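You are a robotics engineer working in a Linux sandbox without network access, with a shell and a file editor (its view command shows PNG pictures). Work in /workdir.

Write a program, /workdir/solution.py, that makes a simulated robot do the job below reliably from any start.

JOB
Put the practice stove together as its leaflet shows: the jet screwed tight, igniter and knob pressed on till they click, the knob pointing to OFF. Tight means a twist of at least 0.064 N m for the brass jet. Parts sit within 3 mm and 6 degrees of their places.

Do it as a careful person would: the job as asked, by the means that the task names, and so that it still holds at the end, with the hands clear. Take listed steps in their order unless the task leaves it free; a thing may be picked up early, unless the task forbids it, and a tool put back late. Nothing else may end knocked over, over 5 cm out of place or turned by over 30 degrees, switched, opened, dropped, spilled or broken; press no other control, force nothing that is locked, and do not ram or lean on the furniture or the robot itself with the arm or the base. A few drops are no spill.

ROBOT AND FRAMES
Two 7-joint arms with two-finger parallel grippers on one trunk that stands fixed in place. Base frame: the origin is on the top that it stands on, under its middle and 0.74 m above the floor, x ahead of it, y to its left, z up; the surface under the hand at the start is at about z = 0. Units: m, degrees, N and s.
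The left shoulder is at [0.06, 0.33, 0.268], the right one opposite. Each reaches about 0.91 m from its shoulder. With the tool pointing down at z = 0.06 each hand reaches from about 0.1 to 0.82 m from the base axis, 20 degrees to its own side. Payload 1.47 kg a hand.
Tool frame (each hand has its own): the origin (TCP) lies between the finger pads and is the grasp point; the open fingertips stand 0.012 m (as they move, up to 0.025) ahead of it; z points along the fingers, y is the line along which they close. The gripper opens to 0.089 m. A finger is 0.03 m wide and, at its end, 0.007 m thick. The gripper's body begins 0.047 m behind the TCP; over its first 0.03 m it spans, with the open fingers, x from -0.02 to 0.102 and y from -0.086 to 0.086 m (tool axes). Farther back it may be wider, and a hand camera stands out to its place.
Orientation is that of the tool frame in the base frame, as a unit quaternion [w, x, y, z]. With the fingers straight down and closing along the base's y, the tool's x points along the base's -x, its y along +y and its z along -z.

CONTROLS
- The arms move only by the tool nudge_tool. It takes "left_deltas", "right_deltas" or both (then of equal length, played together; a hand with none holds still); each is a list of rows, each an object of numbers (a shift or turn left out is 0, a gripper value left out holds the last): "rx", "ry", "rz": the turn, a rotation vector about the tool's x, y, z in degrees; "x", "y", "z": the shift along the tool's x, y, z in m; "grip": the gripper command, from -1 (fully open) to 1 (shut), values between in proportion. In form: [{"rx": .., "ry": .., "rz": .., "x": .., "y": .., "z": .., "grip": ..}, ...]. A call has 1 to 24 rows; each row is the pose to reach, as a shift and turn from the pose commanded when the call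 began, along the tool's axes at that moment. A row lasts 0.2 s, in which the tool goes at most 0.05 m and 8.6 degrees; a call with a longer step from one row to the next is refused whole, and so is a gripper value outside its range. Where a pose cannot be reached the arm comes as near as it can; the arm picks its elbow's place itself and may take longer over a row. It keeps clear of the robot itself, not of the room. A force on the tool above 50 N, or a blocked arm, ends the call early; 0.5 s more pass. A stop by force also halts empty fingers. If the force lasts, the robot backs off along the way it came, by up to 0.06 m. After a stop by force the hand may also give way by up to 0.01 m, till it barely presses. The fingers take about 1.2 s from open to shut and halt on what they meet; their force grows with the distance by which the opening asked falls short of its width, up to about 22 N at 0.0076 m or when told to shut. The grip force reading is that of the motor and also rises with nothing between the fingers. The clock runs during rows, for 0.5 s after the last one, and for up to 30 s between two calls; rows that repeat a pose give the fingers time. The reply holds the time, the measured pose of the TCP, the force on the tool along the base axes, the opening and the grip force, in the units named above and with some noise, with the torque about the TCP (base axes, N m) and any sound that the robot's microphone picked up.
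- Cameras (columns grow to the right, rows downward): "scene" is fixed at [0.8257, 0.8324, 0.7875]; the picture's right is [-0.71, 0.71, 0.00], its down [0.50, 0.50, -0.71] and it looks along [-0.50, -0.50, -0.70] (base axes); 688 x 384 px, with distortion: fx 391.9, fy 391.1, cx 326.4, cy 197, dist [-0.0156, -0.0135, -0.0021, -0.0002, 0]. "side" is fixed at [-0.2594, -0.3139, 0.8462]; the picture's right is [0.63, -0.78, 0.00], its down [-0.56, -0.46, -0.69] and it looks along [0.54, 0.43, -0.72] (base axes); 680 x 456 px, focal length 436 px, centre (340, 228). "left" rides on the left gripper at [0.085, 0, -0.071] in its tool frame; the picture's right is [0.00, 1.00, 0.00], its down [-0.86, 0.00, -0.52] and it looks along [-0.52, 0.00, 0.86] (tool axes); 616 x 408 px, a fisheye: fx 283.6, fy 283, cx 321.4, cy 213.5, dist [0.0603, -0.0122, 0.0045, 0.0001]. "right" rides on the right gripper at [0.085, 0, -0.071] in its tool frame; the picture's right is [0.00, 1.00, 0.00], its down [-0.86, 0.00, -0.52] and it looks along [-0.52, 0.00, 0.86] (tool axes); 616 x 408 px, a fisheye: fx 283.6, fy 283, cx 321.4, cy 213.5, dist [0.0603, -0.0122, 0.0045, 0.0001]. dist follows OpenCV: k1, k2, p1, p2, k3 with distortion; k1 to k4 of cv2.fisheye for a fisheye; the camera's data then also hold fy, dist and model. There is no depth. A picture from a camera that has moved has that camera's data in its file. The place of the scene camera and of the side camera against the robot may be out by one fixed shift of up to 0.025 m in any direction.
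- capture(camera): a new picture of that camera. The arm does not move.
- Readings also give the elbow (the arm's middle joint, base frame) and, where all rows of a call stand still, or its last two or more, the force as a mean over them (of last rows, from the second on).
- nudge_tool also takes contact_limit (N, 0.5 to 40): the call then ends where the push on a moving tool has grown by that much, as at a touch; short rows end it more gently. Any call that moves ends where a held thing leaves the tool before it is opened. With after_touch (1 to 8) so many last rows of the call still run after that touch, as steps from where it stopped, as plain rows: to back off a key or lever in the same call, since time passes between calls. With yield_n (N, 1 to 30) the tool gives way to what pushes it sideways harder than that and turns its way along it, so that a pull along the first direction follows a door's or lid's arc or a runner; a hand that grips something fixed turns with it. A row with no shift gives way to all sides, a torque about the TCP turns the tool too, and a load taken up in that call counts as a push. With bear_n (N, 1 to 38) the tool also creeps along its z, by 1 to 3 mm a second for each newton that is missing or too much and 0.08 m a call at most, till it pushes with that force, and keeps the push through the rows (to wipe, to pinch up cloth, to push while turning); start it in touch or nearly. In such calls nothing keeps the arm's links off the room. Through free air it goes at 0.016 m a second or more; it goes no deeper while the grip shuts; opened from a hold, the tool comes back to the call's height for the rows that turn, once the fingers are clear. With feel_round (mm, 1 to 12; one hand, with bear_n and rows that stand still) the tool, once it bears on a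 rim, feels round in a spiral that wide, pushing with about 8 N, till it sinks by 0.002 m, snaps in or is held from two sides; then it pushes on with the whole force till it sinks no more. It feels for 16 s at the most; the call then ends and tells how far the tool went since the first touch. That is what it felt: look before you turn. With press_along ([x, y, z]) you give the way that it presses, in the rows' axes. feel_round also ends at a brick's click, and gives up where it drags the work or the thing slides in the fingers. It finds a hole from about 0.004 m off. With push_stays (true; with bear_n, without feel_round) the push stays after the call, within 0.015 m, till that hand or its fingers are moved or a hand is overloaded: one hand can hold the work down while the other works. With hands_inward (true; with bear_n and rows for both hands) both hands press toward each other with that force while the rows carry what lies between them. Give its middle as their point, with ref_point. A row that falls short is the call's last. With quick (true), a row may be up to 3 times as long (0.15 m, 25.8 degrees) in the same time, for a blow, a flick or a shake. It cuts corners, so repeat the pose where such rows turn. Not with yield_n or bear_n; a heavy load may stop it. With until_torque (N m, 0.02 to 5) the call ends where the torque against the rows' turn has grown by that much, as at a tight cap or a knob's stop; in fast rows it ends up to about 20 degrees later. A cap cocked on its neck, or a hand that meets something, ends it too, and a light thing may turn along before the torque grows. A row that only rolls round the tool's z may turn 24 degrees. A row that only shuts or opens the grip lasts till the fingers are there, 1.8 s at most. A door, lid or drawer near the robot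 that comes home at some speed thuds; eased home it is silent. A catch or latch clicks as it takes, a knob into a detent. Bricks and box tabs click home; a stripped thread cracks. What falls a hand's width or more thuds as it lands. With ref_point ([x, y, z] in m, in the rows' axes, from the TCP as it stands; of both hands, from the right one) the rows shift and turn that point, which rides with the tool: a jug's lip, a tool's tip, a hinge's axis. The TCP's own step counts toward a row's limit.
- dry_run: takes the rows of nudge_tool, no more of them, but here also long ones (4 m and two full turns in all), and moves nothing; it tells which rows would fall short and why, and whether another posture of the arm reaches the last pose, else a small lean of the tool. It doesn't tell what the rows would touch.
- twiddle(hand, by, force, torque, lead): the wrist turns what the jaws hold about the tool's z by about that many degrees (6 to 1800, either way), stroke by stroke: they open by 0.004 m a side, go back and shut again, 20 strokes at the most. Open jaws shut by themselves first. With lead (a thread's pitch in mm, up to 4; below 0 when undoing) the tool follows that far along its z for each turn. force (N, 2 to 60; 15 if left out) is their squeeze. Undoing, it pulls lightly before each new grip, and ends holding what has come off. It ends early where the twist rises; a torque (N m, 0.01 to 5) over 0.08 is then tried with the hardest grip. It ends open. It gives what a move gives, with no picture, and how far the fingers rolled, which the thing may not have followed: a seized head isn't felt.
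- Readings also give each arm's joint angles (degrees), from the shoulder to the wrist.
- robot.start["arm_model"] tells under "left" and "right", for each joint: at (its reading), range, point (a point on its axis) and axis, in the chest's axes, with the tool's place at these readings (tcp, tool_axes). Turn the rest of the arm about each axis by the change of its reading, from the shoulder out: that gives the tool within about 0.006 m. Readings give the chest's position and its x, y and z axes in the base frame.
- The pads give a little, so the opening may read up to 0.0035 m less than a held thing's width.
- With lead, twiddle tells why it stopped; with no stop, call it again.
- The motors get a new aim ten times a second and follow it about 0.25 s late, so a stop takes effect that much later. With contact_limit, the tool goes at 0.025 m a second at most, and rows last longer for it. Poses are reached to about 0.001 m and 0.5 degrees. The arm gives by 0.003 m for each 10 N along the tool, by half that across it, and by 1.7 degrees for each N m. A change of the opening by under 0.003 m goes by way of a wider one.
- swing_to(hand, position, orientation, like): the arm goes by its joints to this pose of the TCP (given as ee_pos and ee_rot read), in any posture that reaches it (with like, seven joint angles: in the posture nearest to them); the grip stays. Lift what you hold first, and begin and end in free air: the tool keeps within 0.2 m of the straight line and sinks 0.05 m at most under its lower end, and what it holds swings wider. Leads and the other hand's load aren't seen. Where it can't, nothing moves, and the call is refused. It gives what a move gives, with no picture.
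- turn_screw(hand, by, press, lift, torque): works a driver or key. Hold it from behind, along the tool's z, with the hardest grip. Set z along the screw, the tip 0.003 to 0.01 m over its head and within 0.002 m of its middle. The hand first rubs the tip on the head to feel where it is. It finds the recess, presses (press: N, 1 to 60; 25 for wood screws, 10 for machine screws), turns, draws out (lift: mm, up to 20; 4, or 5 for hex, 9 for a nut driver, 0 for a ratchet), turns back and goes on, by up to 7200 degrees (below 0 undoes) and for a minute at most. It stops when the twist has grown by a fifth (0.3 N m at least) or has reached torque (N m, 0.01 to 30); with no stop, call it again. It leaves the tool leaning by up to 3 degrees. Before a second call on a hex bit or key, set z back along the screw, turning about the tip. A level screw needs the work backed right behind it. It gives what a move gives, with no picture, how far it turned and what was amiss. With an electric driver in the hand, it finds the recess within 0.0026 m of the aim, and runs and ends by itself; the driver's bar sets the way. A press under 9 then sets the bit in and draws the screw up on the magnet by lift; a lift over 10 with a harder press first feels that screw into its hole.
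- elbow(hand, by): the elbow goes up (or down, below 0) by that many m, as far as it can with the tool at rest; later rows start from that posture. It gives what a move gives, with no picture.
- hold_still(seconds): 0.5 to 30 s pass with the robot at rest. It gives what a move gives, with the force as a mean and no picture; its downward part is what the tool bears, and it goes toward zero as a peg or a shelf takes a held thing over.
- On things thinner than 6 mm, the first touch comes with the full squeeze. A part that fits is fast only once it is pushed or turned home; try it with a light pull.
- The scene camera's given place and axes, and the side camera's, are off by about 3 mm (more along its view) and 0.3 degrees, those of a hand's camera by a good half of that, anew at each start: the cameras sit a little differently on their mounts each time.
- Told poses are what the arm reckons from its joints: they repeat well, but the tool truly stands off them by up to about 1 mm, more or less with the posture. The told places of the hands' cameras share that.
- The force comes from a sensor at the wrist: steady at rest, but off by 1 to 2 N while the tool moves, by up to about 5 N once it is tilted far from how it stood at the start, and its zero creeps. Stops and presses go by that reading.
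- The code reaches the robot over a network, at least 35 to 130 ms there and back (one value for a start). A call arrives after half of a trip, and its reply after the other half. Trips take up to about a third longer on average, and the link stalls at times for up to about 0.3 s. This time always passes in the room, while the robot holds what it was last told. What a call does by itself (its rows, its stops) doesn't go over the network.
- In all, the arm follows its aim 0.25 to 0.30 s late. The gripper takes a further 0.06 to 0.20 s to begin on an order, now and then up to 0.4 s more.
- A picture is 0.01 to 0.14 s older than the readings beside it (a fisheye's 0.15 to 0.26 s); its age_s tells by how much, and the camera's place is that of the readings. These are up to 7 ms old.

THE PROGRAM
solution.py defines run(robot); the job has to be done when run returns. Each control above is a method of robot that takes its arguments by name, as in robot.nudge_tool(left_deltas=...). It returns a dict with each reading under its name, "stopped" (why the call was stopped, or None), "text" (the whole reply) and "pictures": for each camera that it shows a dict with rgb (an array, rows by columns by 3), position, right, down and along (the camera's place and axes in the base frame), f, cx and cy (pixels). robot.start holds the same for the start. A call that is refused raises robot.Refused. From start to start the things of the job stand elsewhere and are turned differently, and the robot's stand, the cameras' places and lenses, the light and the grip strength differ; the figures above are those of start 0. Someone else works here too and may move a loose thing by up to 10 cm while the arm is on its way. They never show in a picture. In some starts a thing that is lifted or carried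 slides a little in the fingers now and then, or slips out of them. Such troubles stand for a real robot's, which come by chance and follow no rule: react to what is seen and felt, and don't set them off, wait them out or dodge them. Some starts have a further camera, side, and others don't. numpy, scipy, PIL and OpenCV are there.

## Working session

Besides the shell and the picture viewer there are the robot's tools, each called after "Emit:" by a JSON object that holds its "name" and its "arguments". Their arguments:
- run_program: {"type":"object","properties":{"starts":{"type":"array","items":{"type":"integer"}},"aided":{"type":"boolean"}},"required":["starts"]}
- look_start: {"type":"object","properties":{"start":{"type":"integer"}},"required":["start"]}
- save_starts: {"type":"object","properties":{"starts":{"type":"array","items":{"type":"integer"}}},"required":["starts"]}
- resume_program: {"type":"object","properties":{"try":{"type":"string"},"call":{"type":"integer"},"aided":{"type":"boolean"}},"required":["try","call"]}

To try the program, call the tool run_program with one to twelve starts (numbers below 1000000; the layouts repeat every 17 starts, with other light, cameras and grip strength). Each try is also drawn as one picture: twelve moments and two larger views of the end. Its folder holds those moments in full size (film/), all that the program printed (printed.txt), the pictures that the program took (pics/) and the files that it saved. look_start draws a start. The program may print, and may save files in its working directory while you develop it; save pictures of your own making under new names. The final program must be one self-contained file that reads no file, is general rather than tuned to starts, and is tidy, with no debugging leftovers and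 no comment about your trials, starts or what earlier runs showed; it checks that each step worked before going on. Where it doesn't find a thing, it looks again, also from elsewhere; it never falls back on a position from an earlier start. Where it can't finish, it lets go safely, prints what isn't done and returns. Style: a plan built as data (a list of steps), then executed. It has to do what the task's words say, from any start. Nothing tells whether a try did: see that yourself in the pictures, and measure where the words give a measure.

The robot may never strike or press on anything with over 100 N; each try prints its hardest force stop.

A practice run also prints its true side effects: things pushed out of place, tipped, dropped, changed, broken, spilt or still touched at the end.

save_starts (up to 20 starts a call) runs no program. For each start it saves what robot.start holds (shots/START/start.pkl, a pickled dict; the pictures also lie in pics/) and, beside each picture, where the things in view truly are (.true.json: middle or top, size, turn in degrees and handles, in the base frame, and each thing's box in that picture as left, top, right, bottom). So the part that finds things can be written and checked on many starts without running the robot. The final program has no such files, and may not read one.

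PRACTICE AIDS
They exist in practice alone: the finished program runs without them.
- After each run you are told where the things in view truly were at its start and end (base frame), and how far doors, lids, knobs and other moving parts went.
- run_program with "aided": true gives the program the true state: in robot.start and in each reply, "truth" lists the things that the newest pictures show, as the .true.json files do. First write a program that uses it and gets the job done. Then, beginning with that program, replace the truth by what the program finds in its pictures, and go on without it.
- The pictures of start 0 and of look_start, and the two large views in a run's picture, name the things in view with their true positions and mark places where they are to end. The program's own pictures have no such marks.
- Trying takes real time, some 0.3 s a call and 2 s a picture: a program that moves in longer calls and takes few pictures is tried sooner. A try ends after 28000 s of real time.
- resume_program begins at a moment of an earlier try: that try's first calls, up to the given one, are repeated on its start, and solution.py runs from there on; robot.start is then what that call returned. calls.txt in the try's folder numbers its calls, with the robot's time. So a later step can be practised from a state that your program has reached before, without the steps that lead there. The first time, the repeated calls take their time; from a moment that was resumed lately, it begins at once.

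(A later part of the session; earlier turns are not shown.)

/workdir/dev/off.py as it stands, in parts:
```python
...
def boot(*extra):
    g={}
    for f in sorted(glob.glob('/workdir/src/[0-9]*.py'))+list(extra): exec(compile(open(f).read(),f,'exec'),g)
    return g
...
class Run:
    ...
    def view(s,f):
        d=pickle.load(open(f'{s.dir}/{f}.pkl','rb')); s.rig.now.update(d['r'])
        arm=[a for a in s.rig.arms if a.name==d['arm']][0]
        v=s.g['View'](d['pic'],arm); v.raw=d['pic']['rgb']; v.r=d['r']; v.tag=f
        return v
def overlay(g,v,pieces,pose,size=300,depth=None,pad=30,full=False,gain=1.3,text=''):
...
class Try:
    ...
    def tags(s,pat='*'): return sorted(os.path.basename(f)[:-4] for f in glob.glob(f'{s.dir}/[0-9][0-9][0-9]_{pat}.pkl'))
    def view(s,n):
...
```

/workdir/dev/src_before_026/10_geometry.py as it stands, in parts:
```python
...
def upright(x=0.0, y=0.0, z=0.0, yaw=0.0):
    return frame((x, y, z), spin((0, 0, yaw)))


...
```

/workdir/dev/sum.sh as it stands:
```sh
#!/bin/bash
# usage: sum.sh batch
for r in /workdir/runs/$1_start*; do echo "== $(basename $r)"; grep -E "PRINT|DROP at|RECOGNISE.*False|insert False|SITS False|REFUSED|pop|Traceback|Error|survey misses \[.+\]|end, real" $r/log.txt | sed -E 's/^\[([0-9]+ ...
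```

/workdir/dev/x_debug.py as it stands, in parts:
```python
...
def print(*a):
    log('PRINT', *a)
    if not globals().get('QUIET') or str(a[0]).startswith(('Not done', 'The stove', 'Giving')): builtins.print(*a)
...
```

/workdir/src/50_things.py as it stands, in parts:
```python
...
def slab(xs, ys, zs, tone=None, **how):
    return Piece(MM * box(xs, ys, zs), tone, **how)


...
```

Emit:
{"name": "run_program", "arguments": {"starts": [76,77,78,79,80,81,82,83], "aided": true}}

```text
start 76: the program ran to its end; ended at 970 s after 621 calls; force stops 0; side effects: none; picture: runs/028_start76/film.png
truly, at the start (base frame, m): drip ring middle [0.456, 0.404, 0.007], turned -73.0 degrees; burner cup middle [0.261, 0.285, 0.018], turned -9.0 degrees; brass flame ring middle [0.233, 0.485, 0.009], turned 163.0 degrees; flame ring cover middle [0.312, -0.233, 0.006], turned -74.0 degrees; brass crown middle [0.322, -0.44, 0.011], turned 151.0 degrees; crown cap middle [0.201, -0.334, 0.007], turned 107.0 degrees; pan prong middle [0.458, -0.233, 0.044], turned -150.0 degrees; pan prong middle [0.484, -0.276, 0.044], turned -150.0 degrees; pan prong middle [0.509, -0.319, 0.044], turned -150.0 degrees; pan prong middle [0.534, -0.363, 0.044], turned -150.0 degrees; brass jet middle [0.12, -0.015, 0.008], turned 95.0 degrees; spark igniter middle [0.122, 0.103, 0.017], turned 69.0 degrees; stove knob middle [0.098, -0.196, 0.014], turned 56.0 degrees; stove leaflet middle [0.554, 0.051, 0.133], turned -90.0 degrees; practice stove middle [0.27, 0.024, 0.047], turned -90.0 degrees; prong holder middle [0.491, -0.301, 0.018], turned -60.0 degrees
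truly, at the end (base frame, m): drip ring middle [0.27, 0.08, 0.077], turned -102.0 degrees; burner cup middle [0.277, 0.08, 0.088], turned -90.0 degrees; brass flame ring middle [0.27, 0.08, 0.097], turned 43.0 degrees; flame ring cover middle [0.27, 0.08, 0.106], turned -14.0 degrees; brass crown middle [0.269, 0.08, 0.11], turned -179.0 degrees; crown cap middle [0.27, 0.08, 0.122], turned 108.0 degrees; pan prong middle [0.327, 0.136, 0.106], turned 45.0 degrees; pan prong middle [0.214, 0.137, 0.106], turned 135.0 degrees; pan prong middle [0.214, 0.023, 0.106], turned -135.0 degrees; pan prong middle [0.327, 0.024, 0.106], turned -45.0 degrees; brass jet middle [0.27, 0.08, 0.078], turned -180.0 degrees; spark igniter middle [0.323, 0.08, 0.087], turned 39.0 degrees; stove knob middle [0.27, -0.07, 0.086], turned -90.0 degrees; prong holder middle [0.49, -0.301, 0.018], turned -60.0 degrees
The stove is put together.

start 77: the program ran to its end; ended at 909 s after 587 calls; force stops 0; side effects: none; picture: runs/028_start77/film.png
truly, at the start (base frame, m): drip ring middle [0.464, 0.519, 0.007], turned -164.0 degrees; burner cup middle [0.276, 0.36, 0.018], turned -14.0 degrees; brass flame ring middle [0.165, 0.484, 0.009], turned 2.0 degrees; flame ring cover middle [0.076, -0.134, 0.006], turned 0.0 degrees; brass crown middle [0.379, -0.17, 0.011], turned -141.0 degrees; crown cap middle [0.302, -0.283, 0.007], turned 114.0 degrees; pan prong middle [0.523, -0.172, 0.044], turned 176.0 degrees; pan prong middle [0.52, -0.222, 0.044], turned 176.0 degrees; pan prong middle [0.517, -0.272, 0.044], turned 176.0 degrees; pan prong middle [0.513, -0.322, 0.044], turned 176.0 degrees; brass jet middle [0.133, 0.198, 0.008], turned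 -57.0 degrees; spark igniter middle [0.308, 0.273, 0.017], turned 143.0 degrees; stove knob middle [0.175, -0.18, 0.014], turned 9.0 degrees; practice stove middle [0.32, 0.074, 0.047], turned -90.0 degrees; prong holder middle [0.512, -0.246, 0.018], turned -94.0 degrees; stove leaflet middle [0.614, 0.107, 0.133], turned -86.0 degrees
truly, at the end (base frame, m): drip ring middle [0.32, 0.13, 0.077], turned -164.0 degrees; burner cup middle [0.327, 0.13, 0.088], turned -90.0 degrees; brass flame ring middle [0.321, 0.13, 0.097], turned 33.0 degrees; flame ring cover middle [0.32, 0.131, 0.106], turned 60.0 degrees; brass crown middle [0.32, 0.13, 0.11], turned -110.0 degrees; crown cap middle [0.32, 0.13, 0.122], turned 144.0 degrees; pan prong middle [0.377, 0.187, 0.106], turned 45.0 degrees; pan prong middle [0.264, 0.187, 0.106], turned 135.0 degrees; pan prong middle [0.377, 0.074, 0.106], turned -45.0 degrees; pan prong middle [0.264, 0.073, 0.106], turned -135.0 degrees; spark igniter middle [0.373, 0.13, 0.087], turned 147.0 degrees; stove knob middle [0.32, -0.02, 0.086], turned -90.0 degrees; prong holder middle [0.511, -0.246, 0.018], turned -94.0 degrees
The stove is put together.

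start 78: the program ran to its end; ended at 849 s after 540 calls; force stops 0; side effects: none; picture: runs/028_start78/film.png
truly, at the start (base frame, m): drip ring middle [0.543, 0.405, 0.007], turned 154.0 degrees; burner cup middle [0.262, 0.228, 0.018], turned -127.0 degrees; brass flame ring middle [0.233, 0.45, 0.009], turned -126.0 degrees; flame ring cover middle [0.353, -0.406, 0.006], turned -147.0 degrees; brass crown middle [0.564, -0.506, 0.011], turned -1.0 degrees; crown cap middle [0.151, -0.039, 0.007], turned 114.0 degrees; pan prong middle [0.52, -0.281, 0.044], turned 180.0 degrees; pan prong middle [0.52, -0.331, 0.044], turned 180.0 degrees; pan prong middle [0.52, -0.381, 0.044], turned 180.0 degrees; pan prong middle [0.519, -0.431, 0.044], turned 180.0 degrees; brass jet middle [0.353, 0.332, 0.008], turned -153.0 degrees; spark igniter middle [0.426, 0.18, 0.017], turned 46.0 degrees; stove knob middle [0.41, -0.261, 0.014], turned -175.0 degrees; practice stove middle [0.32, -0.026, 0.047], turned -90.0 degrees; stove leaflet middle [0.602, -0.017, 0.133], turned -83.0 degrees; prong holder middle [0.513, -0.356, 0.018], turned -90.0 degrees
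truly, at the end (base frame, m): drip ring middle [0.32, 0.03, 0.077], turned 92.0 degrees; burner cup middle [0.327, 0.03, 0.088], turned -90.0 degrees; brass flame ring middle [0.319, 0.029, 0.097], turned 113.0 degrees; flame ring cover middle [0.32, 0.03, 0.106], turned -87.0 degrees; brass crown middle [0.32, 0.03, 0.11], turned 119.0 degrees; crown cap middle [0.32, 0.029, 0.122], turned 84.0 degrees; pan prong middle [0.377, 0.088, 0.107], turned 45.0 degrees; pan prong middle [0.263, 0.087, 0.107], turned 135.0 degrees; pan prong middle [0.376, -0.027, 0.106], turned -45.0 degrees; pan prong middle [0.263, -0.027, 0.106], turned -135.0 degrees; brass jet middle [0.32, 0.03, 0.078], turned 121.0 degrees; spark igniter middle [0.373, 0.03, 0.087], turned 76.0 degrees; stove knob middle [0.32, -0.12, 0.086], turned -90.0 degrees; prong holder middle [0.512, -0.356, 0.018], turned -90.0 degrees
The stove is put together.

start 79: the program ran to its end; ended at 1081 s after 685 calls; force stops 0; side effects: none; picture: runs/028_start79/film.png
truly, at the start (base frame, m): drip ring middle [0.577, 0.613, 0.007], turned 92.0 degrees; burner cup middle [0.062, 0.504, 0.018], turned 107.0 degrees; brass flame ring middle [0.337, 0.481, 0.009], turned 82.0 degrees; flame ring cover middle [0.253, -0.068, 0.006], turned 13.0 degrees; brass crown middle [0.459, -0.303, 0.011], turned -64.0 degrees; crown cap middle [0.144, -0.142, 0.007], turned 148.0 degrees; pan prong middle [0.529, -0.072, 0.044], turned 168.0 degrees; pan prong middle [0.518, -0.121, 0.044], turned 168.0 degrees; pan prong middle [0.507, -0.17, 0.044], turned 168.0 degrees; pan prong middle [0.496, -0.219, 0.044], turned 168.0 degrees; brass jet middle [0.129, 0.152, 0.008], turned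 -3.0 degrees; spark igniter middle [0.415, 0.372, 0.017], turned -141.0 degrees; stove knob middle [0.109, 0.039, 0.014], turned 70.0 degrees; prong holder middle [0.506, -0.144, 0.018], turned -102.0 degrees; stove leaflet middle [0.588, 0.227, 0.133], turned -90.0 degrees; practice stove middle [0.32, 0.174, 0.047], turned -90.0 degrees
truly, at the end (base frame, m): drip ring middle [0.32, 0.231, 0.077], turned 91.0 degrees; burner cup middle [0.328, 0.229, 0.088], turned -90.0 degrees; brass flame ring middle [0.321, 0.229, 0.097], turned -9.0 degrees; flame ring cover middle [0.321, 0.229, 0.106], turned 15.0 degrees; brass crown middle [0.32, 0.23, 0.11], turned -34.0 degrees; crown cap middle [0.32, 0.23, 0.122], turned -152.0 degrees; pan prong middle [0.376, 0.287, 0.106], turned 45.0 degrees; pan prong middle [0.377, 0.173, 0.106], turned -45.0 degrees; pan prong middle [0.263, 0.286, 0.106], turned 135.0 degrees; pan prong middle [0.263, 0.173, 0.106], turned -135.0 degrees; spark igniter middle [0.373, 0.23, 0.087], turned -142.0 degrees; stove knob middle [0.32, 0.08, 0.086], turned -90.0 degrees; practice stove middle [0.32, 0.174, 0.047], turned -90.0 degrees; stove leaflet middle [0.588, 0.227, 0.133], turned -90.0 degrees
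The stove is put together.

start 80: the program ran to its end; ended at 976 s after 598 calls; force stops 0; side effects: none; picture: runs/028_start80/film.png
truly, at the start (base frame, m): drip ring middle [0.573, 0.375, 0.007], turned 96.0 degrees; burner cup middle [0.31, 0.272, 0.018], turned 171.0 degrees; brass flame ring middle [0.333, 0.412, 0.009], turned 5.0 degrees; flame ring cover middle [0.362, -0.276, 0.006], turned -74.0 degrees; brass crown middle [0.129, -0.137, 0.011], turned 38.0 degrees; crown cap middle [0.189, -0.253, 0.007], turned 173.0 degrees; pan prong middle [0.536, -0.27, 0.044], turned -158.0 degrees; pan prong middle [0.555, -0.316, 0.044], turned -158.0 degrees; pan prong middle [0.574, -0.363, 0.044], turned -158.0 degrees; pan prong middle [0.592, -0.409, 0.044], turned -158.0 degrees; brass jet middle [0.197, 0.201, 0.008], turned 65.0 degrees; spark igniter middle [0.497, 0.128, 0.017], turned 61.0 degrees; stove knob middle [0.271, -0.407, 0.014], turned 73.0 degrees; practice stove middle [0.32, -0.025, 0.047], turned -90.0 degrees; prong holder middle [0.558, -0.342, 0.018], turned -68.0 degrees; stove leaflet middle [0.636, 0.027, 0.133], turned -90.0 degrees
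truly, at the end (base frame, m): drip ring middle [0.32, 0.031, 0.077], turned 67.0 degrees; burner cup middle [0.326, 0.029, 0.088], turned -90.0 degrees; brass flame ring middle [0.319, 0.03, 0.097], turned -55.0 degrees; flame ring cover middle [0.32, 0.03, 0.106], turned 18.0 degrees; brass crown middle [0.32, 0.03, 0.11], turned 99.0 degrees; crown cap middle [0.32, 0.03, 0.122], turned 83.0 degrees; pan prong middle [0.377, 0.087, 0.106], turned 45.0 degrees; pan prong middle [0.263, 0.086, 0.106], turned 135.0 degrees; pan prong middle [0.263, -0.027, 0.106], turned -135.0 degrees; pan prong middle [0.377, -0.027, 0.106], turned -45.0 degrees; spark igniter middle [0.373, 0.03, 0.087], turned 32.0 degrees; stove knob middle [0.32, -0.12, 0.086], turned -90.0 degrees; prong holder middle [0.557, -0.342, 0.018], turned -68.0 degrees
pan prong 4: the pan prong 4 does not sit right
The stove is put together.

start 81: the program ran to its end; ended at 1009 s after 632 calls; force stops 0; side effects: none; picture: runs/028_start81/film.png
truly, at the start (base frame, m): drip ring middle [0.533, 0.459, 0.007], turned -14.0 degrees; burner cup middle [0.327, 0.336, 0.018], turned 13.0 degrees; brass flame ring middle [0.284, 0.503, 0.009], turned 92.0 degrees; flame ring cover middle [0.35, -0.19, 0.006], turned -85.0 degrees; brass crown middle [0.116, -0.076, 0.011], turned -72.0 degrees; crown cap middle [0.225, -0.346, 0.007], turned -176.0 degrees; pan prong middle [0.498, -0.171, 0.044], turned -178.0 degrees; pan prong middle [0.5, -0.221, 0.044], turned -178.0 degrees; pan prong middle [0.502, -0.271, 0.044], turned -178.0 degrees; pan prong middle [0.505, -0.321, 0.044], turned -178.0 degrees; brass jet middle [0.233, 0.41, 0.008], turned 130.0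 degrees; spark igniter middle [0.148, 0.392, 0.017], turned -140.0 degrees; stove knob middle [0.068, -0.159, 0.014], turned 71.0 degrees; practice stove middle [0.32, 0.074, 0.047], turned -90.0 degrees; prong holder middle [0.495, -0.246, 0.018], turned -88.0 degrees; stove leaflet middle [0.622, 0.095, 0.133], turned -92.0 degrees
truly, at the end (base frame, m): drip ring middle [0.32, 0.13, 0.077], turned -14.0 degrees; burner cup middle [0.328, 0.129, 0.088], turned -90.0 degrees; brass flame ring middle [0.319, 0.129, 0.097], turned 0.0 degrees; flame ring cover middle [0.319, 0.129, 0.106], turned -56.0 degrees; brass crown middle [0.32, 0.129, 0.11], turned -44.0 degrees; crown cap middle [0.32, 0.13, 0.122], turned 154.0 degrees; pan prong middle [0.377, 0.187, 0.107], turned 45.0 degrees; pan prong middle [0.263, 0.187, 0.107], turned 135.0 degrees; pan prong middle [0.377, 0.073, 0.106], turned -45.0 degrees; pan prong middle [0.263, 0.074, 0.106], turned -135.0 degrees; stove knob middle [0.32, -0.02, 0.086], turned -90.0 degrees; prong holder middle [0.494, -0.246, 0.018], turned -88.0 degrees
The stove is put together.

start 82: the program ran to its end; ended at 920 s after 573 calls; force stops 0; side effects: none; picture: runs/028_start82/film.png
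truly, at the start (base frame, m): drip ring middle [0.576, 0.38, 0.007], turned -74.0 degrees; burner cup middle [0.287, 0.283, 0.018], turned -45.0 degrees; brass flame ring middle [0.166, 0.469, 0.009], turned -118.0 degrees; flame ring cover middle [0.342, -0.277, 0.006], turned 62.0 degrees; brass crown middle [0.497, -0.124, 0.011], turned -116.0 degrees; crown cap middle [0.193, -0.293, 0.007], turned 90.0 degrees; pan prong middle [0.518, -0.258, 0.044], turned -176.0 degrees; pan prong middle [0.521, -0.308, 0.044], turned -176.0 degrees; pan prong middle [0.524, -0.357, 0.044], turned -176.0 degrees; pan prong middle [0.528, -0.407, 0.044], turned -176.0 degrees; brass jet middle [0.462, 0.142, 0.008], turned 146.0 degrees; spark igniter middle [0.478, -0.06, 0.017], turned -67.0 degrees; stove knob middle [0.138, 0.028, 0.014], turned -141.0 degrees; prong holder middle [0.516, -0.333, 0.018], turned -86.0 degrees; practice stove middle [0.32, -0.025, 0.047], turned -90.0 degrees; stove leaflet middle [0.64, 0.017, 0.133], turned -90.0 degrees
truly, at the end (base frame, m): drip ring middle [0.32, 0.03, 0.077], turned -106.0 degrees; burner cup middle [0.327, 0.03, 0.088], turned -90.0 degrees; brass flame ring middle [0.32, 0.031, 0.097], turned -118.0 degrees; flame ring cover middle [0.32, 0.031, 0.106], turned 122.0 degrees; brass crown middle [0.32, 0.029, 0.11], turned -146.0 degrees; crown cap middle [0.32, 0.03, 0.122], turned 1.0 degrees; pan prong middle [0.376, 0.087, 0.106], turned 45.0 degrees; pan prong middle [0.263, 0.087, 0.106], turned 135.0 degrees; pan prong middle [0.377, -0.026, 0.106], turned -45.0 degrees; pan prong middle [0.263, -0.027, 0.107], turned -135.0 degrees; brass jet middle [0.32, 0.03, 0.078], turned 120.0 degrees; spark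 igniter middle [0.373, 0.03, 0.087], turned -69.0 degrees; stove knob middle [0.32, -0.12, 0.086], turned -90.0 degrees; prong holder middle [0.515, -0.333, 0.018], turned -86.0 degrees
The stove is put together.

start 83: the program ran to its end; ended at 898 s after 580 calls; force stops 0; side effects: none; picture: runs/028_start83/film.png
truly, at the start (base frame, m): drip ring middle [0.447, 0.526, 0.007], turned -74.0 degrees; burner cup middle [0.293, 0.313, 0.018], turned 3.0 degrees; brass flame ring middle [0.172, 0.493, 0.009], turned -98.0 degrees; flame ring cover middle [0.297, -0.175, 0.006], turned -90.0 degrees; brass crown middle [0.089, -0.195, 0.011], turned 30.0 degrees; crown cap middle [0.329, -0.302, 0.007], turned -78.0 degrees; pan prong middle [0.521, -0.176, 0.044], turned 170.0 degrees; pan prong middle [0.512, -0.225, 0.044], turned 170.0 degrees; pan prong middle [0.503, -0.274, 0.044], turned 170.0 degrees; pan prong middle [0.494, -0.323, 0.044], turned 170.0 degrees; brass jet middle [0.484, 0.256, 0.008], turned 74.0 degrees; spark igniter middle [0.161, -0.007, 0.017], turned 18.0 degrees; stove knob middle [0.18, -0.15, 0.014], turned 6.0 degrees; practice stove middle [0.32, 0.074, 0.047], turned -90.0 degrees; stove leaflet middle [0.629, 0.1, 0.133], turned -90.0 degrees; prong holder middle [0.502, -0.249, 0.018], turned -100.0 degrees
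truly, at the end (base frame, m): drip ring middle [0.32, 0.13, 0.077], turned -103.0 degrees; burner cup middle [0.327, 0.13, 0.088], turned -90.0 degrees; brass flame ring middle [0.32, 0.13, 0.097], turned -68.0 degrees; flame ring cover middle [0.319, 0.13, 0.106], turned -120.0 degrees; brass crown middle [0.32, 0.13, 0.11], turned -30.0 degrees; crown cap middle [0.321, 0.13, 0.122], turned -48.0 degrees; pan prong middle [0.377, 0.187, 0.106], turned 45.0 degrees; pan prong middle [0.377, 0.073, 0.106], turned -45.0 degrees; pan prong middle [0.263, 0.187, 0.106], turned 135.0 degrees; pan prong middle [0.264, 0.073, 0.106], turned -135.0 degrees; brass jet middle [0.32, 0.13, 0.078], turned 61.0 degrees; spark igniter middle [0.373, 0.13, 0.087], turned -39.0 degrees; stove knob middle [0.32, -0.02, 0.086], turned -90.0 degrees; prong holder middle [0.5, -0.248, 0.018], turned -100.0 degrees
The stove is put together.
```

```bash
cd /workdir; dev/sum.sh 028 170; for s in 76 77 78 79 80 81 82 83; do grep -E "twiddle|snap|pop" runs/028_start$s/log.txt | sed -E 's/stopped in row.*(\[)/\1/' | cut -c1-170; done | head -40; grep -A22 "===== pan prong 4" runs/028_start80/log.txt | cut -c1-200
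```

```text
== 028_start76
621 PRINT The stove is put together.
621 end, real 1512 cpu 74 MB 391
== 028_start77
587 PRINT The stove is put together.
587 end, real 1419 cpu 67 MB 392
== 028_start78
540 PRINT The stove is put together.
540 end, real 1297 cpu 71 MB 393
== 028_start79
685 PRINT The stove is put together.
685 end, real 1597 cpu 93 MB 392
== 028_start80
497  SITS False 0.71/284 key 0.50 [1.6 0.4 4.2] tilt 4.9 yaw 0.1 | truth-est [ 0.1 -0.4  5.4] tilt 5 vs 0.0
505  SITS False 0.78/402 key 0.50 [1.6 0.  4.4] tilt 5.0 yaw -0.1 | truth-est [ 0.1 -0.4  5.4] tilt 5 vs 0.0
505 PRINT pan prong 4: the pan prong 4 does not sit right
598 PRINT The stove is put together.
598 end, real 1530 cpu 70 MB 392
== 028_start81
632 PRINT The stove is put together.
632 end, real 1528 cpu 90 MB 391
== 028_start82
573 PRINT The stove is put together.
573 end, real 1436 cpu 67 MB 390
== 028_start83
580 PRINT The stove is put together.
580 end, real 1453 cpu 66 MB 392
[88 134s]     nudge_tool {'contact_limit': 3} ['heard: snap']
[164 284s]     twiddle {}  ['fingers rolled: 720.0']
[165 319s]     twiddle {} the twist at the wrist rose to the torque asked for ['fingers rolled: 343.0']
[602 939s]     nudge_tool {'contact_limit': 3} ['heard: snap']
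[94 132s]     nudge_tool {'contact_limit': 3} ['heard: snap']
[145 242s]     twiddle {}  ['fingers rolled: 720.0']
[146 277s]     twiddle {} the twist at the wrist rose to the torque asked for ['fingers rolled: 344.0']
[573 889s]     nudge_tool {'contact_limit': 3} ['heard: snap']
[90 131s]     nudge_tool {'contact_limit': 3} ['heard: snap']
[126 226s]     twiddle {}  ['fingers rolled: 720.0']
[127 261s]     twiddle {} the twist at the wrist rose to the torque asked for ['fingers rolled: 358.0']
[526 830s]     nudge_tool {'contact_limit': 3} ['heard: snap']
[92 136s]     nudge_tool {'bear_n': 8}  ['heard: snap']
[169 297s]     twiddle {}  ['fingers rolled: 720.0']
[170 332s]     twiddle {} the twist at the wrist rose to the torque asked for ['fingers rolled: 363.0']
[670 1057s]     nudge_tool {'contact_limit': 3} ['heard: snap']
[87 131s]     nudge_tool {'contact_limit': 3} ['heard: snap']
[120 211s]     twiddle {}  ['fingers rolled: 720.0']
[121 256s]     twiddle {} the twist at the wrist rose to the torque asked for ['fingers rolled: 377.0']
[584 953s]     nudge_tool {'bear_n': 8}  ['heard: snap']
[128 195s]     nudge_tool {'contact_limit': 3} ['heard: snap']
[199 342s]     twiddle {}  ['fingers rolled: 720.0']
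[200 376s]     twiddle {} the twist at the wrist rose to the torque asked for ['fingers rolled: 360.0']
[614 979s]     nudge_tool {'contact_limit': 3} ['heard: snap']
[84 127s]     nudge_tool {'contact_limit': 3} ['heard: snap']
[123 226s]     twiddle {}  ['fingers rolled: 720.0']
[124 260s]     twiddle {} the twist at the wrist rose to the torque asked for ['fingers rolled: 354.0']
[559 897s]     nudge_tool {'contact_limit': 3} ['heard: snap']
[95 136s]     nudge_tool {'contact_limit': 3} ['heard: snap']
[134 228s]     twiddle {}  ['fingers rolled: 720.0']
[135 264s]     twiddle {} the twist at the wrist rose to the torque asked for ['fingers rolled: 348.0']
[566 879s]     nudge_tool {'contact_limit': 3} ['heard: snap']
[462 756s] ===== pan prong 4 real 1050
[462 756s]  plan right seat from [ 501.8 -282.9    8. ] q [  7.   5.   0. 126.  -1.  51. 166.] [ 53.  16.   0. 101.  -0.  63.   7.] lean 0 w 10 reach 8 tool tilt 2 goal tilt 0
[467 765s]  refine 081_pan-prong-4_pick True 0.87/142 | truth-est [9.  3.5 0.5] tilt 2 vs 2.0
[467 765s]  plan right seat from [ 495.9 -285.6    8. ] q [  6.   4.   0. 128.  -1.  50. 165.] [ 53.  16.   0. 101.  -0.  63.   7.] lean 0 w 10 reach 8 tool tilt 2 goal tilt 0
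[471 770s]  refine 082_pan-prong-4_pick True 0.78/165 | truth-est [8.  2.6 0.5] tilt 2 vs 2.0
[476 776s]  grip 083_pan-prong-4_pick 0.73/49 max 0.79 open 10.1 moved [-1.8 -0.  -0.9] [-0.2 -2.1 -0. ] | truth-est [ 6.5  1.5 -0.1] tilt 2 vs 0.2
[481 783s]  grip 084_pan-prong-4_bring 0.92/38 max 0.95 open 10.1 moved [-1.9 -0.5 -1.6] [ 0.4 -2.6 -0.1] | truth-est [-1.7 -2.9 -1.2] tilt 0 vs 5.0
[481 783s]  stove 1.00/63 [319.3  29.5] 0.27
[485 789s]     nudge_tool {'contact_limit': 3} stopped in row 8 (right hand): the force on the tool changed by as much as was asked; the  []
[488 794s]     nudge_tool {'contact_limit': 4} stopped in row 2 (right hand): the force on the tool changed by as much as was asked; the  []
[488 794s]  insert True [-2.  -0.   7.7]
[497 805s]  stove 0.81/134 [319.  29.] 0.28
[497 805s]  SITS False 0.71/284 key 0.50 [1.6 0.4 4.2] tilt 4.9 yaw 0.1 | truth-est [ 0.1 -0.4  5.4] tilt 5 vs 0.0
[505 817s]  stove 0.74/211 [319.  29.] 0.28
[505 817s]  SITS False 0.78/402 key 0.50 [1.6 0.  4.4] tilt 5.0 yaw -0.1 | truth-est [ 0.1 -0.4  5.4] tilt 5 vs 0.0
[505 817s] PRINT pan prong 4: the pan prong 4 does not sit right
[517 839s]   guesses 090 0.10 ['0.92t', '0.92t', '0.92t', '0.86t', '0.85t'] | truth-est [-5.3  0.2 -1.4] tilt 5 vs 14.5
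[517 839s]  RECOGNISE 090_pan-prong-4_close_in 3 [376.2  86.9 106.6] True 0.75/352 max 0.75 | truth-est [ 0.4 -0.2  0.8] tilt 5 vs 5.4
[517 839s]  plan left seat from [400.2 110.5  77.6] q [ 37. -12.   0. 134.  -6.  58. -94.] [  34.  -11.    0.  133.    0.   58. -100.] lean 0 w 10 reach 8 tool tilt 5 goal tilt 0
[523 850s]  refine 093_pan-prong-4_pick True 0.90/219 | truth-est [ 0.8 -0.2  0.8] tilt 5 vs 5.4
[528 856s]  grip 094_pan-prong-4_pick 0.88/77 max 0.88 open 10.1 moved [-0.5  0.7  0.2] [ 0.4 -0.1  0.3] | truth-est [ 0.3 -0.9  1.2] tilt 5 vs 5.7
[530 857s]  grip 095_pan-prong-4_bring 0.91/75 max 0.91 open 10.1 moved [-0.2  0.   0.2] [-0.  -0.2  0.1] | truth-est [ 0.2 -1.   1.3] tilt 5 vs 5.9
[530 857s]  stove 0.94/16 [319.  29.] 0.28
```

View /workdir/runs/028_start80/film.png

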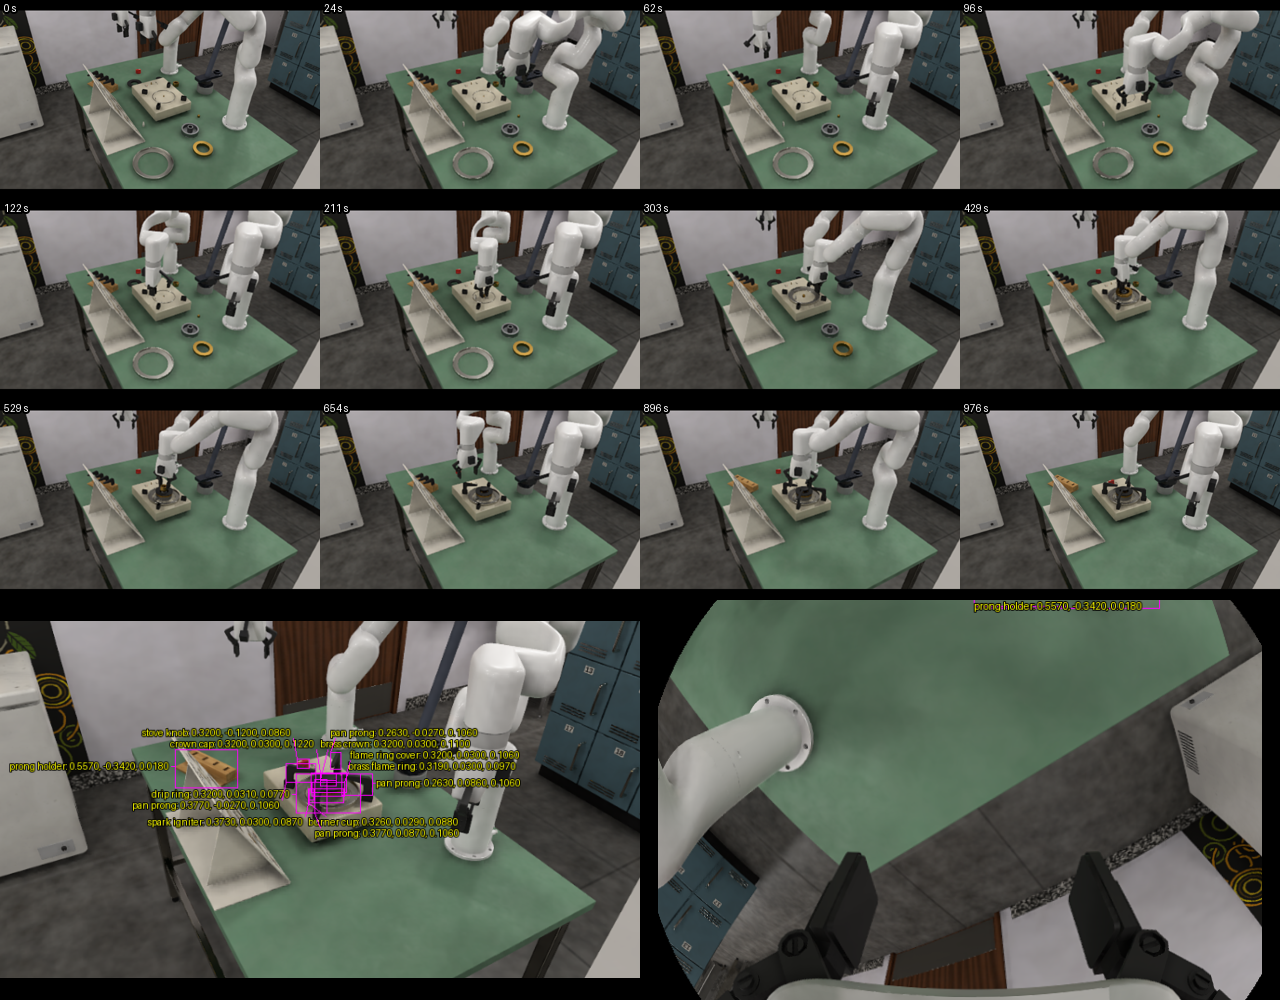

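```bash
cd /workdir/dev; export OMP_NUM_THREADS=1; cat > t7.py <<'EOF'
from off import *
import cv2
g=boot(); globals().update(g); np.set_printoptions(precision=1,suppress=True,linewidth=200)
def truth(v):
    t=[x for x in v.r['truth'] if x['name']=='prong holder']
    return (upright(*t[0]['centre'][:2],0,t[0]['yaw']+90),t[0]) if t else (None,None)
if __name__=='__main__':
  pieces=[slab((-45,45),(-100,100),(0,6),'red'),slab((-45,-5),(-100,100),(0,34),'red')]
  ims=[]
  for run,k in (('028_start80',0),('028_start80',3),('028_start77',0),('028_start77',3),('028_start79',1),('028_start83',2)):
    t=Try(g,run); tag=[x for x in t.tags('pan-prong*_pick')][k*3]; v=t.view(tag); P,tt=truth(v)
    print(tag,tt, (inv(P)@t.bench.poses['prong holder'])[:2,3]*1000)
    ims.append(overlay(g,v,pieces,P,size=616,full=True))
  cv2.imwrite('/workdir/v/a.png',np.vstack([np.hstack(ims[:3]),np.hstack(ims[3:])]))
EOF
python3 t7.py | cut -c1-330; cd ..; for r in runs/0{18,19,23,27,28}_start*; do echo -n "$(basename $r | sed 's/.*start//'):$(grep -c 'not where it was' $r/log.txt)/$(( $(grep -c 'DROP at' $r/log.txt) - $(grep -c INJECTED $r/log.txt) )) "; done
```

```text
063_pan-prong-1_pick {'name': 'prong holder', 'centre': [0.558, -0.342, 0.018], 'size': [0.2, 0.09, 0.036], 'yaw': -68.0, 'tilt': 0, 'foot_top_z': [0.0, 0.036]} [-6.3  0.4]
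081_pan-prong-4_pick {'name': 'prong holder', 'centre': [0.557, -0.342, 0.018], 'size': [0.2, 0.09, 0.036], 'yaw': -68.0, 'tilt': 0, 'foot_top_z': [0.0, 0.036]} [-5.4  0. ]
063_pan-prong-1_pick {'name': 'prong holder', 'centre': [0.512, -0.246, 0.018], 'size': [0.2, 0.09, 0.036], 'yaw': -94.0, 'tilt': 0, 'foot_top_z': [0.0, 0.036]} [-2.3  3.9]
081_pan-prong-4_pick {'name': 'prong holder', 'centre': [0.511, -0.246, 0.018], 'size': [0.2, 0.09, 0.036], 'yaw': -94.0, 'tilt': 0, 'foot_top_z': [0.0, 0.036]} [-1.3  3.9]
081_pan-prong-2_pick {'name': 'prong holder', 'centre': [0.506, -0.145, 0.018], 'size': [0.2, 0.09, 0.036], 'yaw': -103.0, 'tilt': 0, 'foot_top_z': [0.0, 0.036]} [-3.1  4.4]
075_pan-prong-3_pick {'name': 'prong holder', 'centre': [0.502, -0.249, 0.018], 'size': [0.2, 0.09, 0.036], 'yaw': -100.0, 'tilt': 0, 'foot_top_z': [0.0, 0.036]} [-4.1  0.3]
34:0/0 35:0/0 36:0/0 37:0/0 38:3/3 39:0/0 40:0/0 41:1/0 42:1/0 43:0/0 44:1/0 45:1/0 34:0/2 35:1/2 36:0/0 37:1/0 38:1/1 43:0/0 44:0/1 45:1/1 56:0/0 57:1/1 58:1/0 59:0/2 63:0/5 64:1/4 65:0/2 67:1/0 68:0/0 69:0/0 70:0/2 71:0/0 72:0/0 73:0/0 74:0/0 75:0/0 76:0/0 77:0/0 78:0/0 79:0/0 80:0/0 81:0/0 82:0/0 83:0/0 
```

View /workdir/v/a.png

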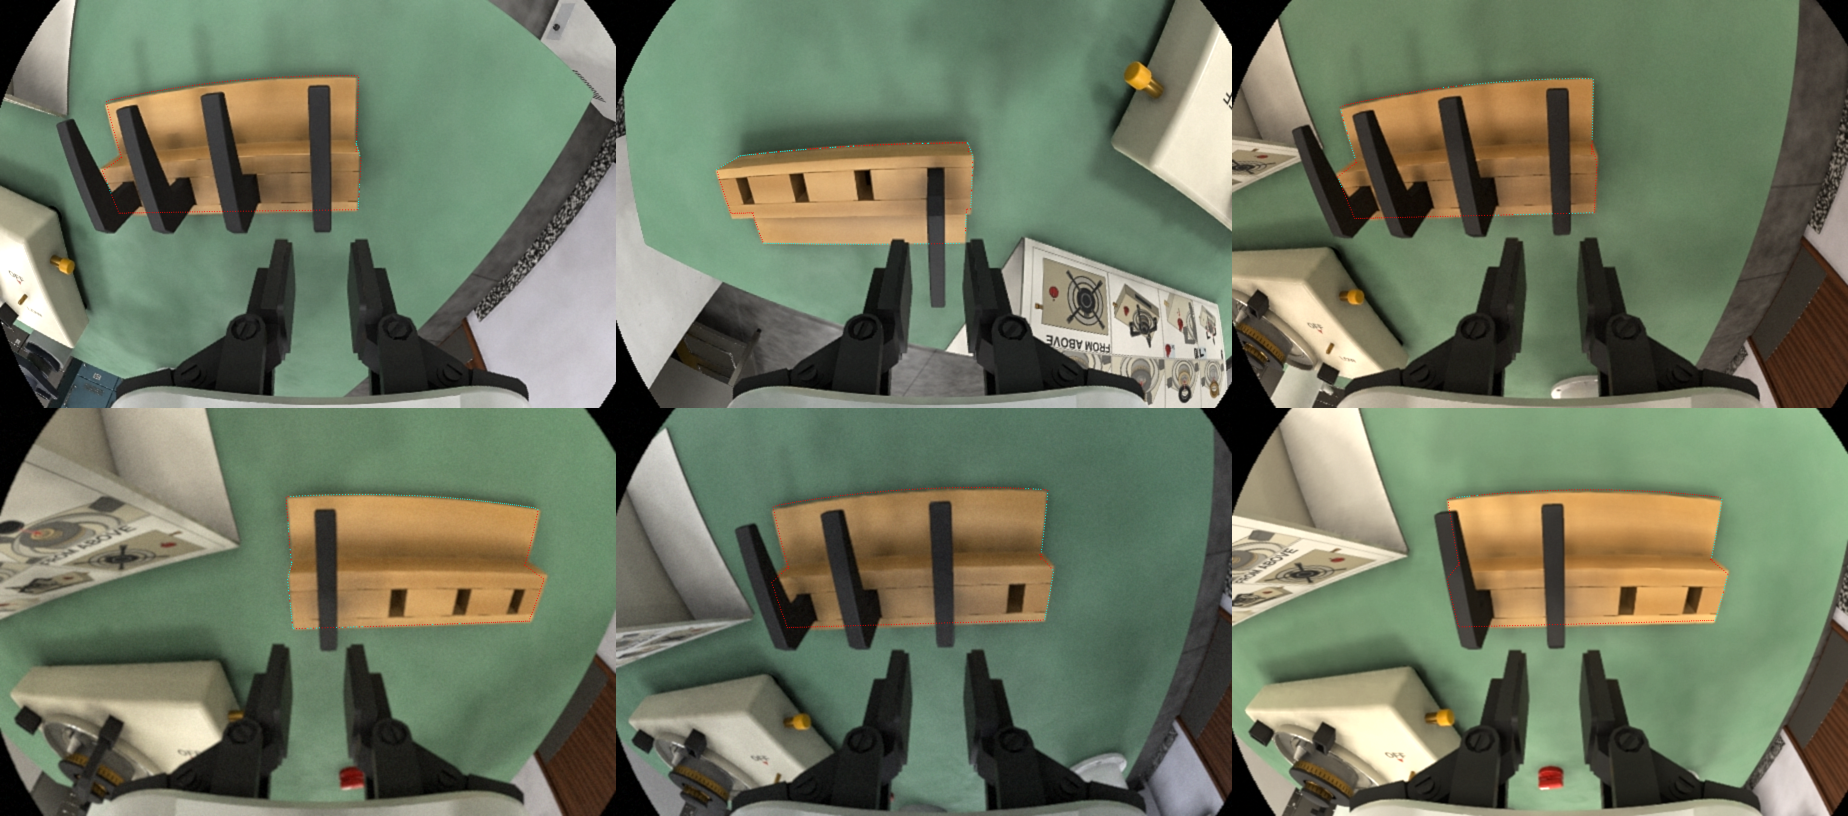

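```bash
cd /workdir; ls; ls src dev; wc -l src/*.py; cat dev/build.sh
```

```text
dev
pics
runs
shots
solution.py
src
start0
v
dev:
base0.py
build.sh
c1.py
cam.py
camL.pkl
dims.py
e1.py
e2.py
e3.py
e4.py
e5.py
e6.py
ed.py
f1.py
f2.py
f3.py
g1.py
g2.py
g3.py
g4.py
h1.py
h2.py
h3.py
h4.py
h5.py
h6.py
k1.py
k2.py
k3.py
kin0.py
m1.py
m2.py
m3.py
meas.py
off.py
p1.py
p2.py
p3.py
p4.py
p5.py
r1.py
r2.py
r3.py
r4.py
r5.py
r6.py
s1.py
s2.py
s3.py
sheet.py
show_parts.py
solution_019.py
src_before_026
sum.sh
t1.py
t2.py
t3.py
t4.py
t5.py
t6.py
t7.py
x_asm.py
x_common.py
x_debug.py
x_drop.py
x_drop2.py
x_on.py
x_parts.py
x_rings.py
x_survey.py
x_t.py

src:
00_head.py
10_geometry.py
20_kinematics.py
30_camera.py
35_search.py
40_motion.py
50_things.py
60_bench.py
70_work.py
90_plan.py
   11 src/00_head.py
   75 src/10_geometry.py
  151 src/20_kinematics.py
  271 src/30_camera.py
   80 src/35_search.py
  327 src/40_motion.py
  247 src/50_things.py
  320 src/60_bench.py
  362 src/70_work.py
   81 src/90_plan.py
 1925 total
#!/bin/bash
# usage: build.sh extra files...
cd /workdir; cat src/[0-9]*.py "$@" > solution.py; python3 -c "import ast;ast.parse(open('/workdir/solution.py').read())"
```

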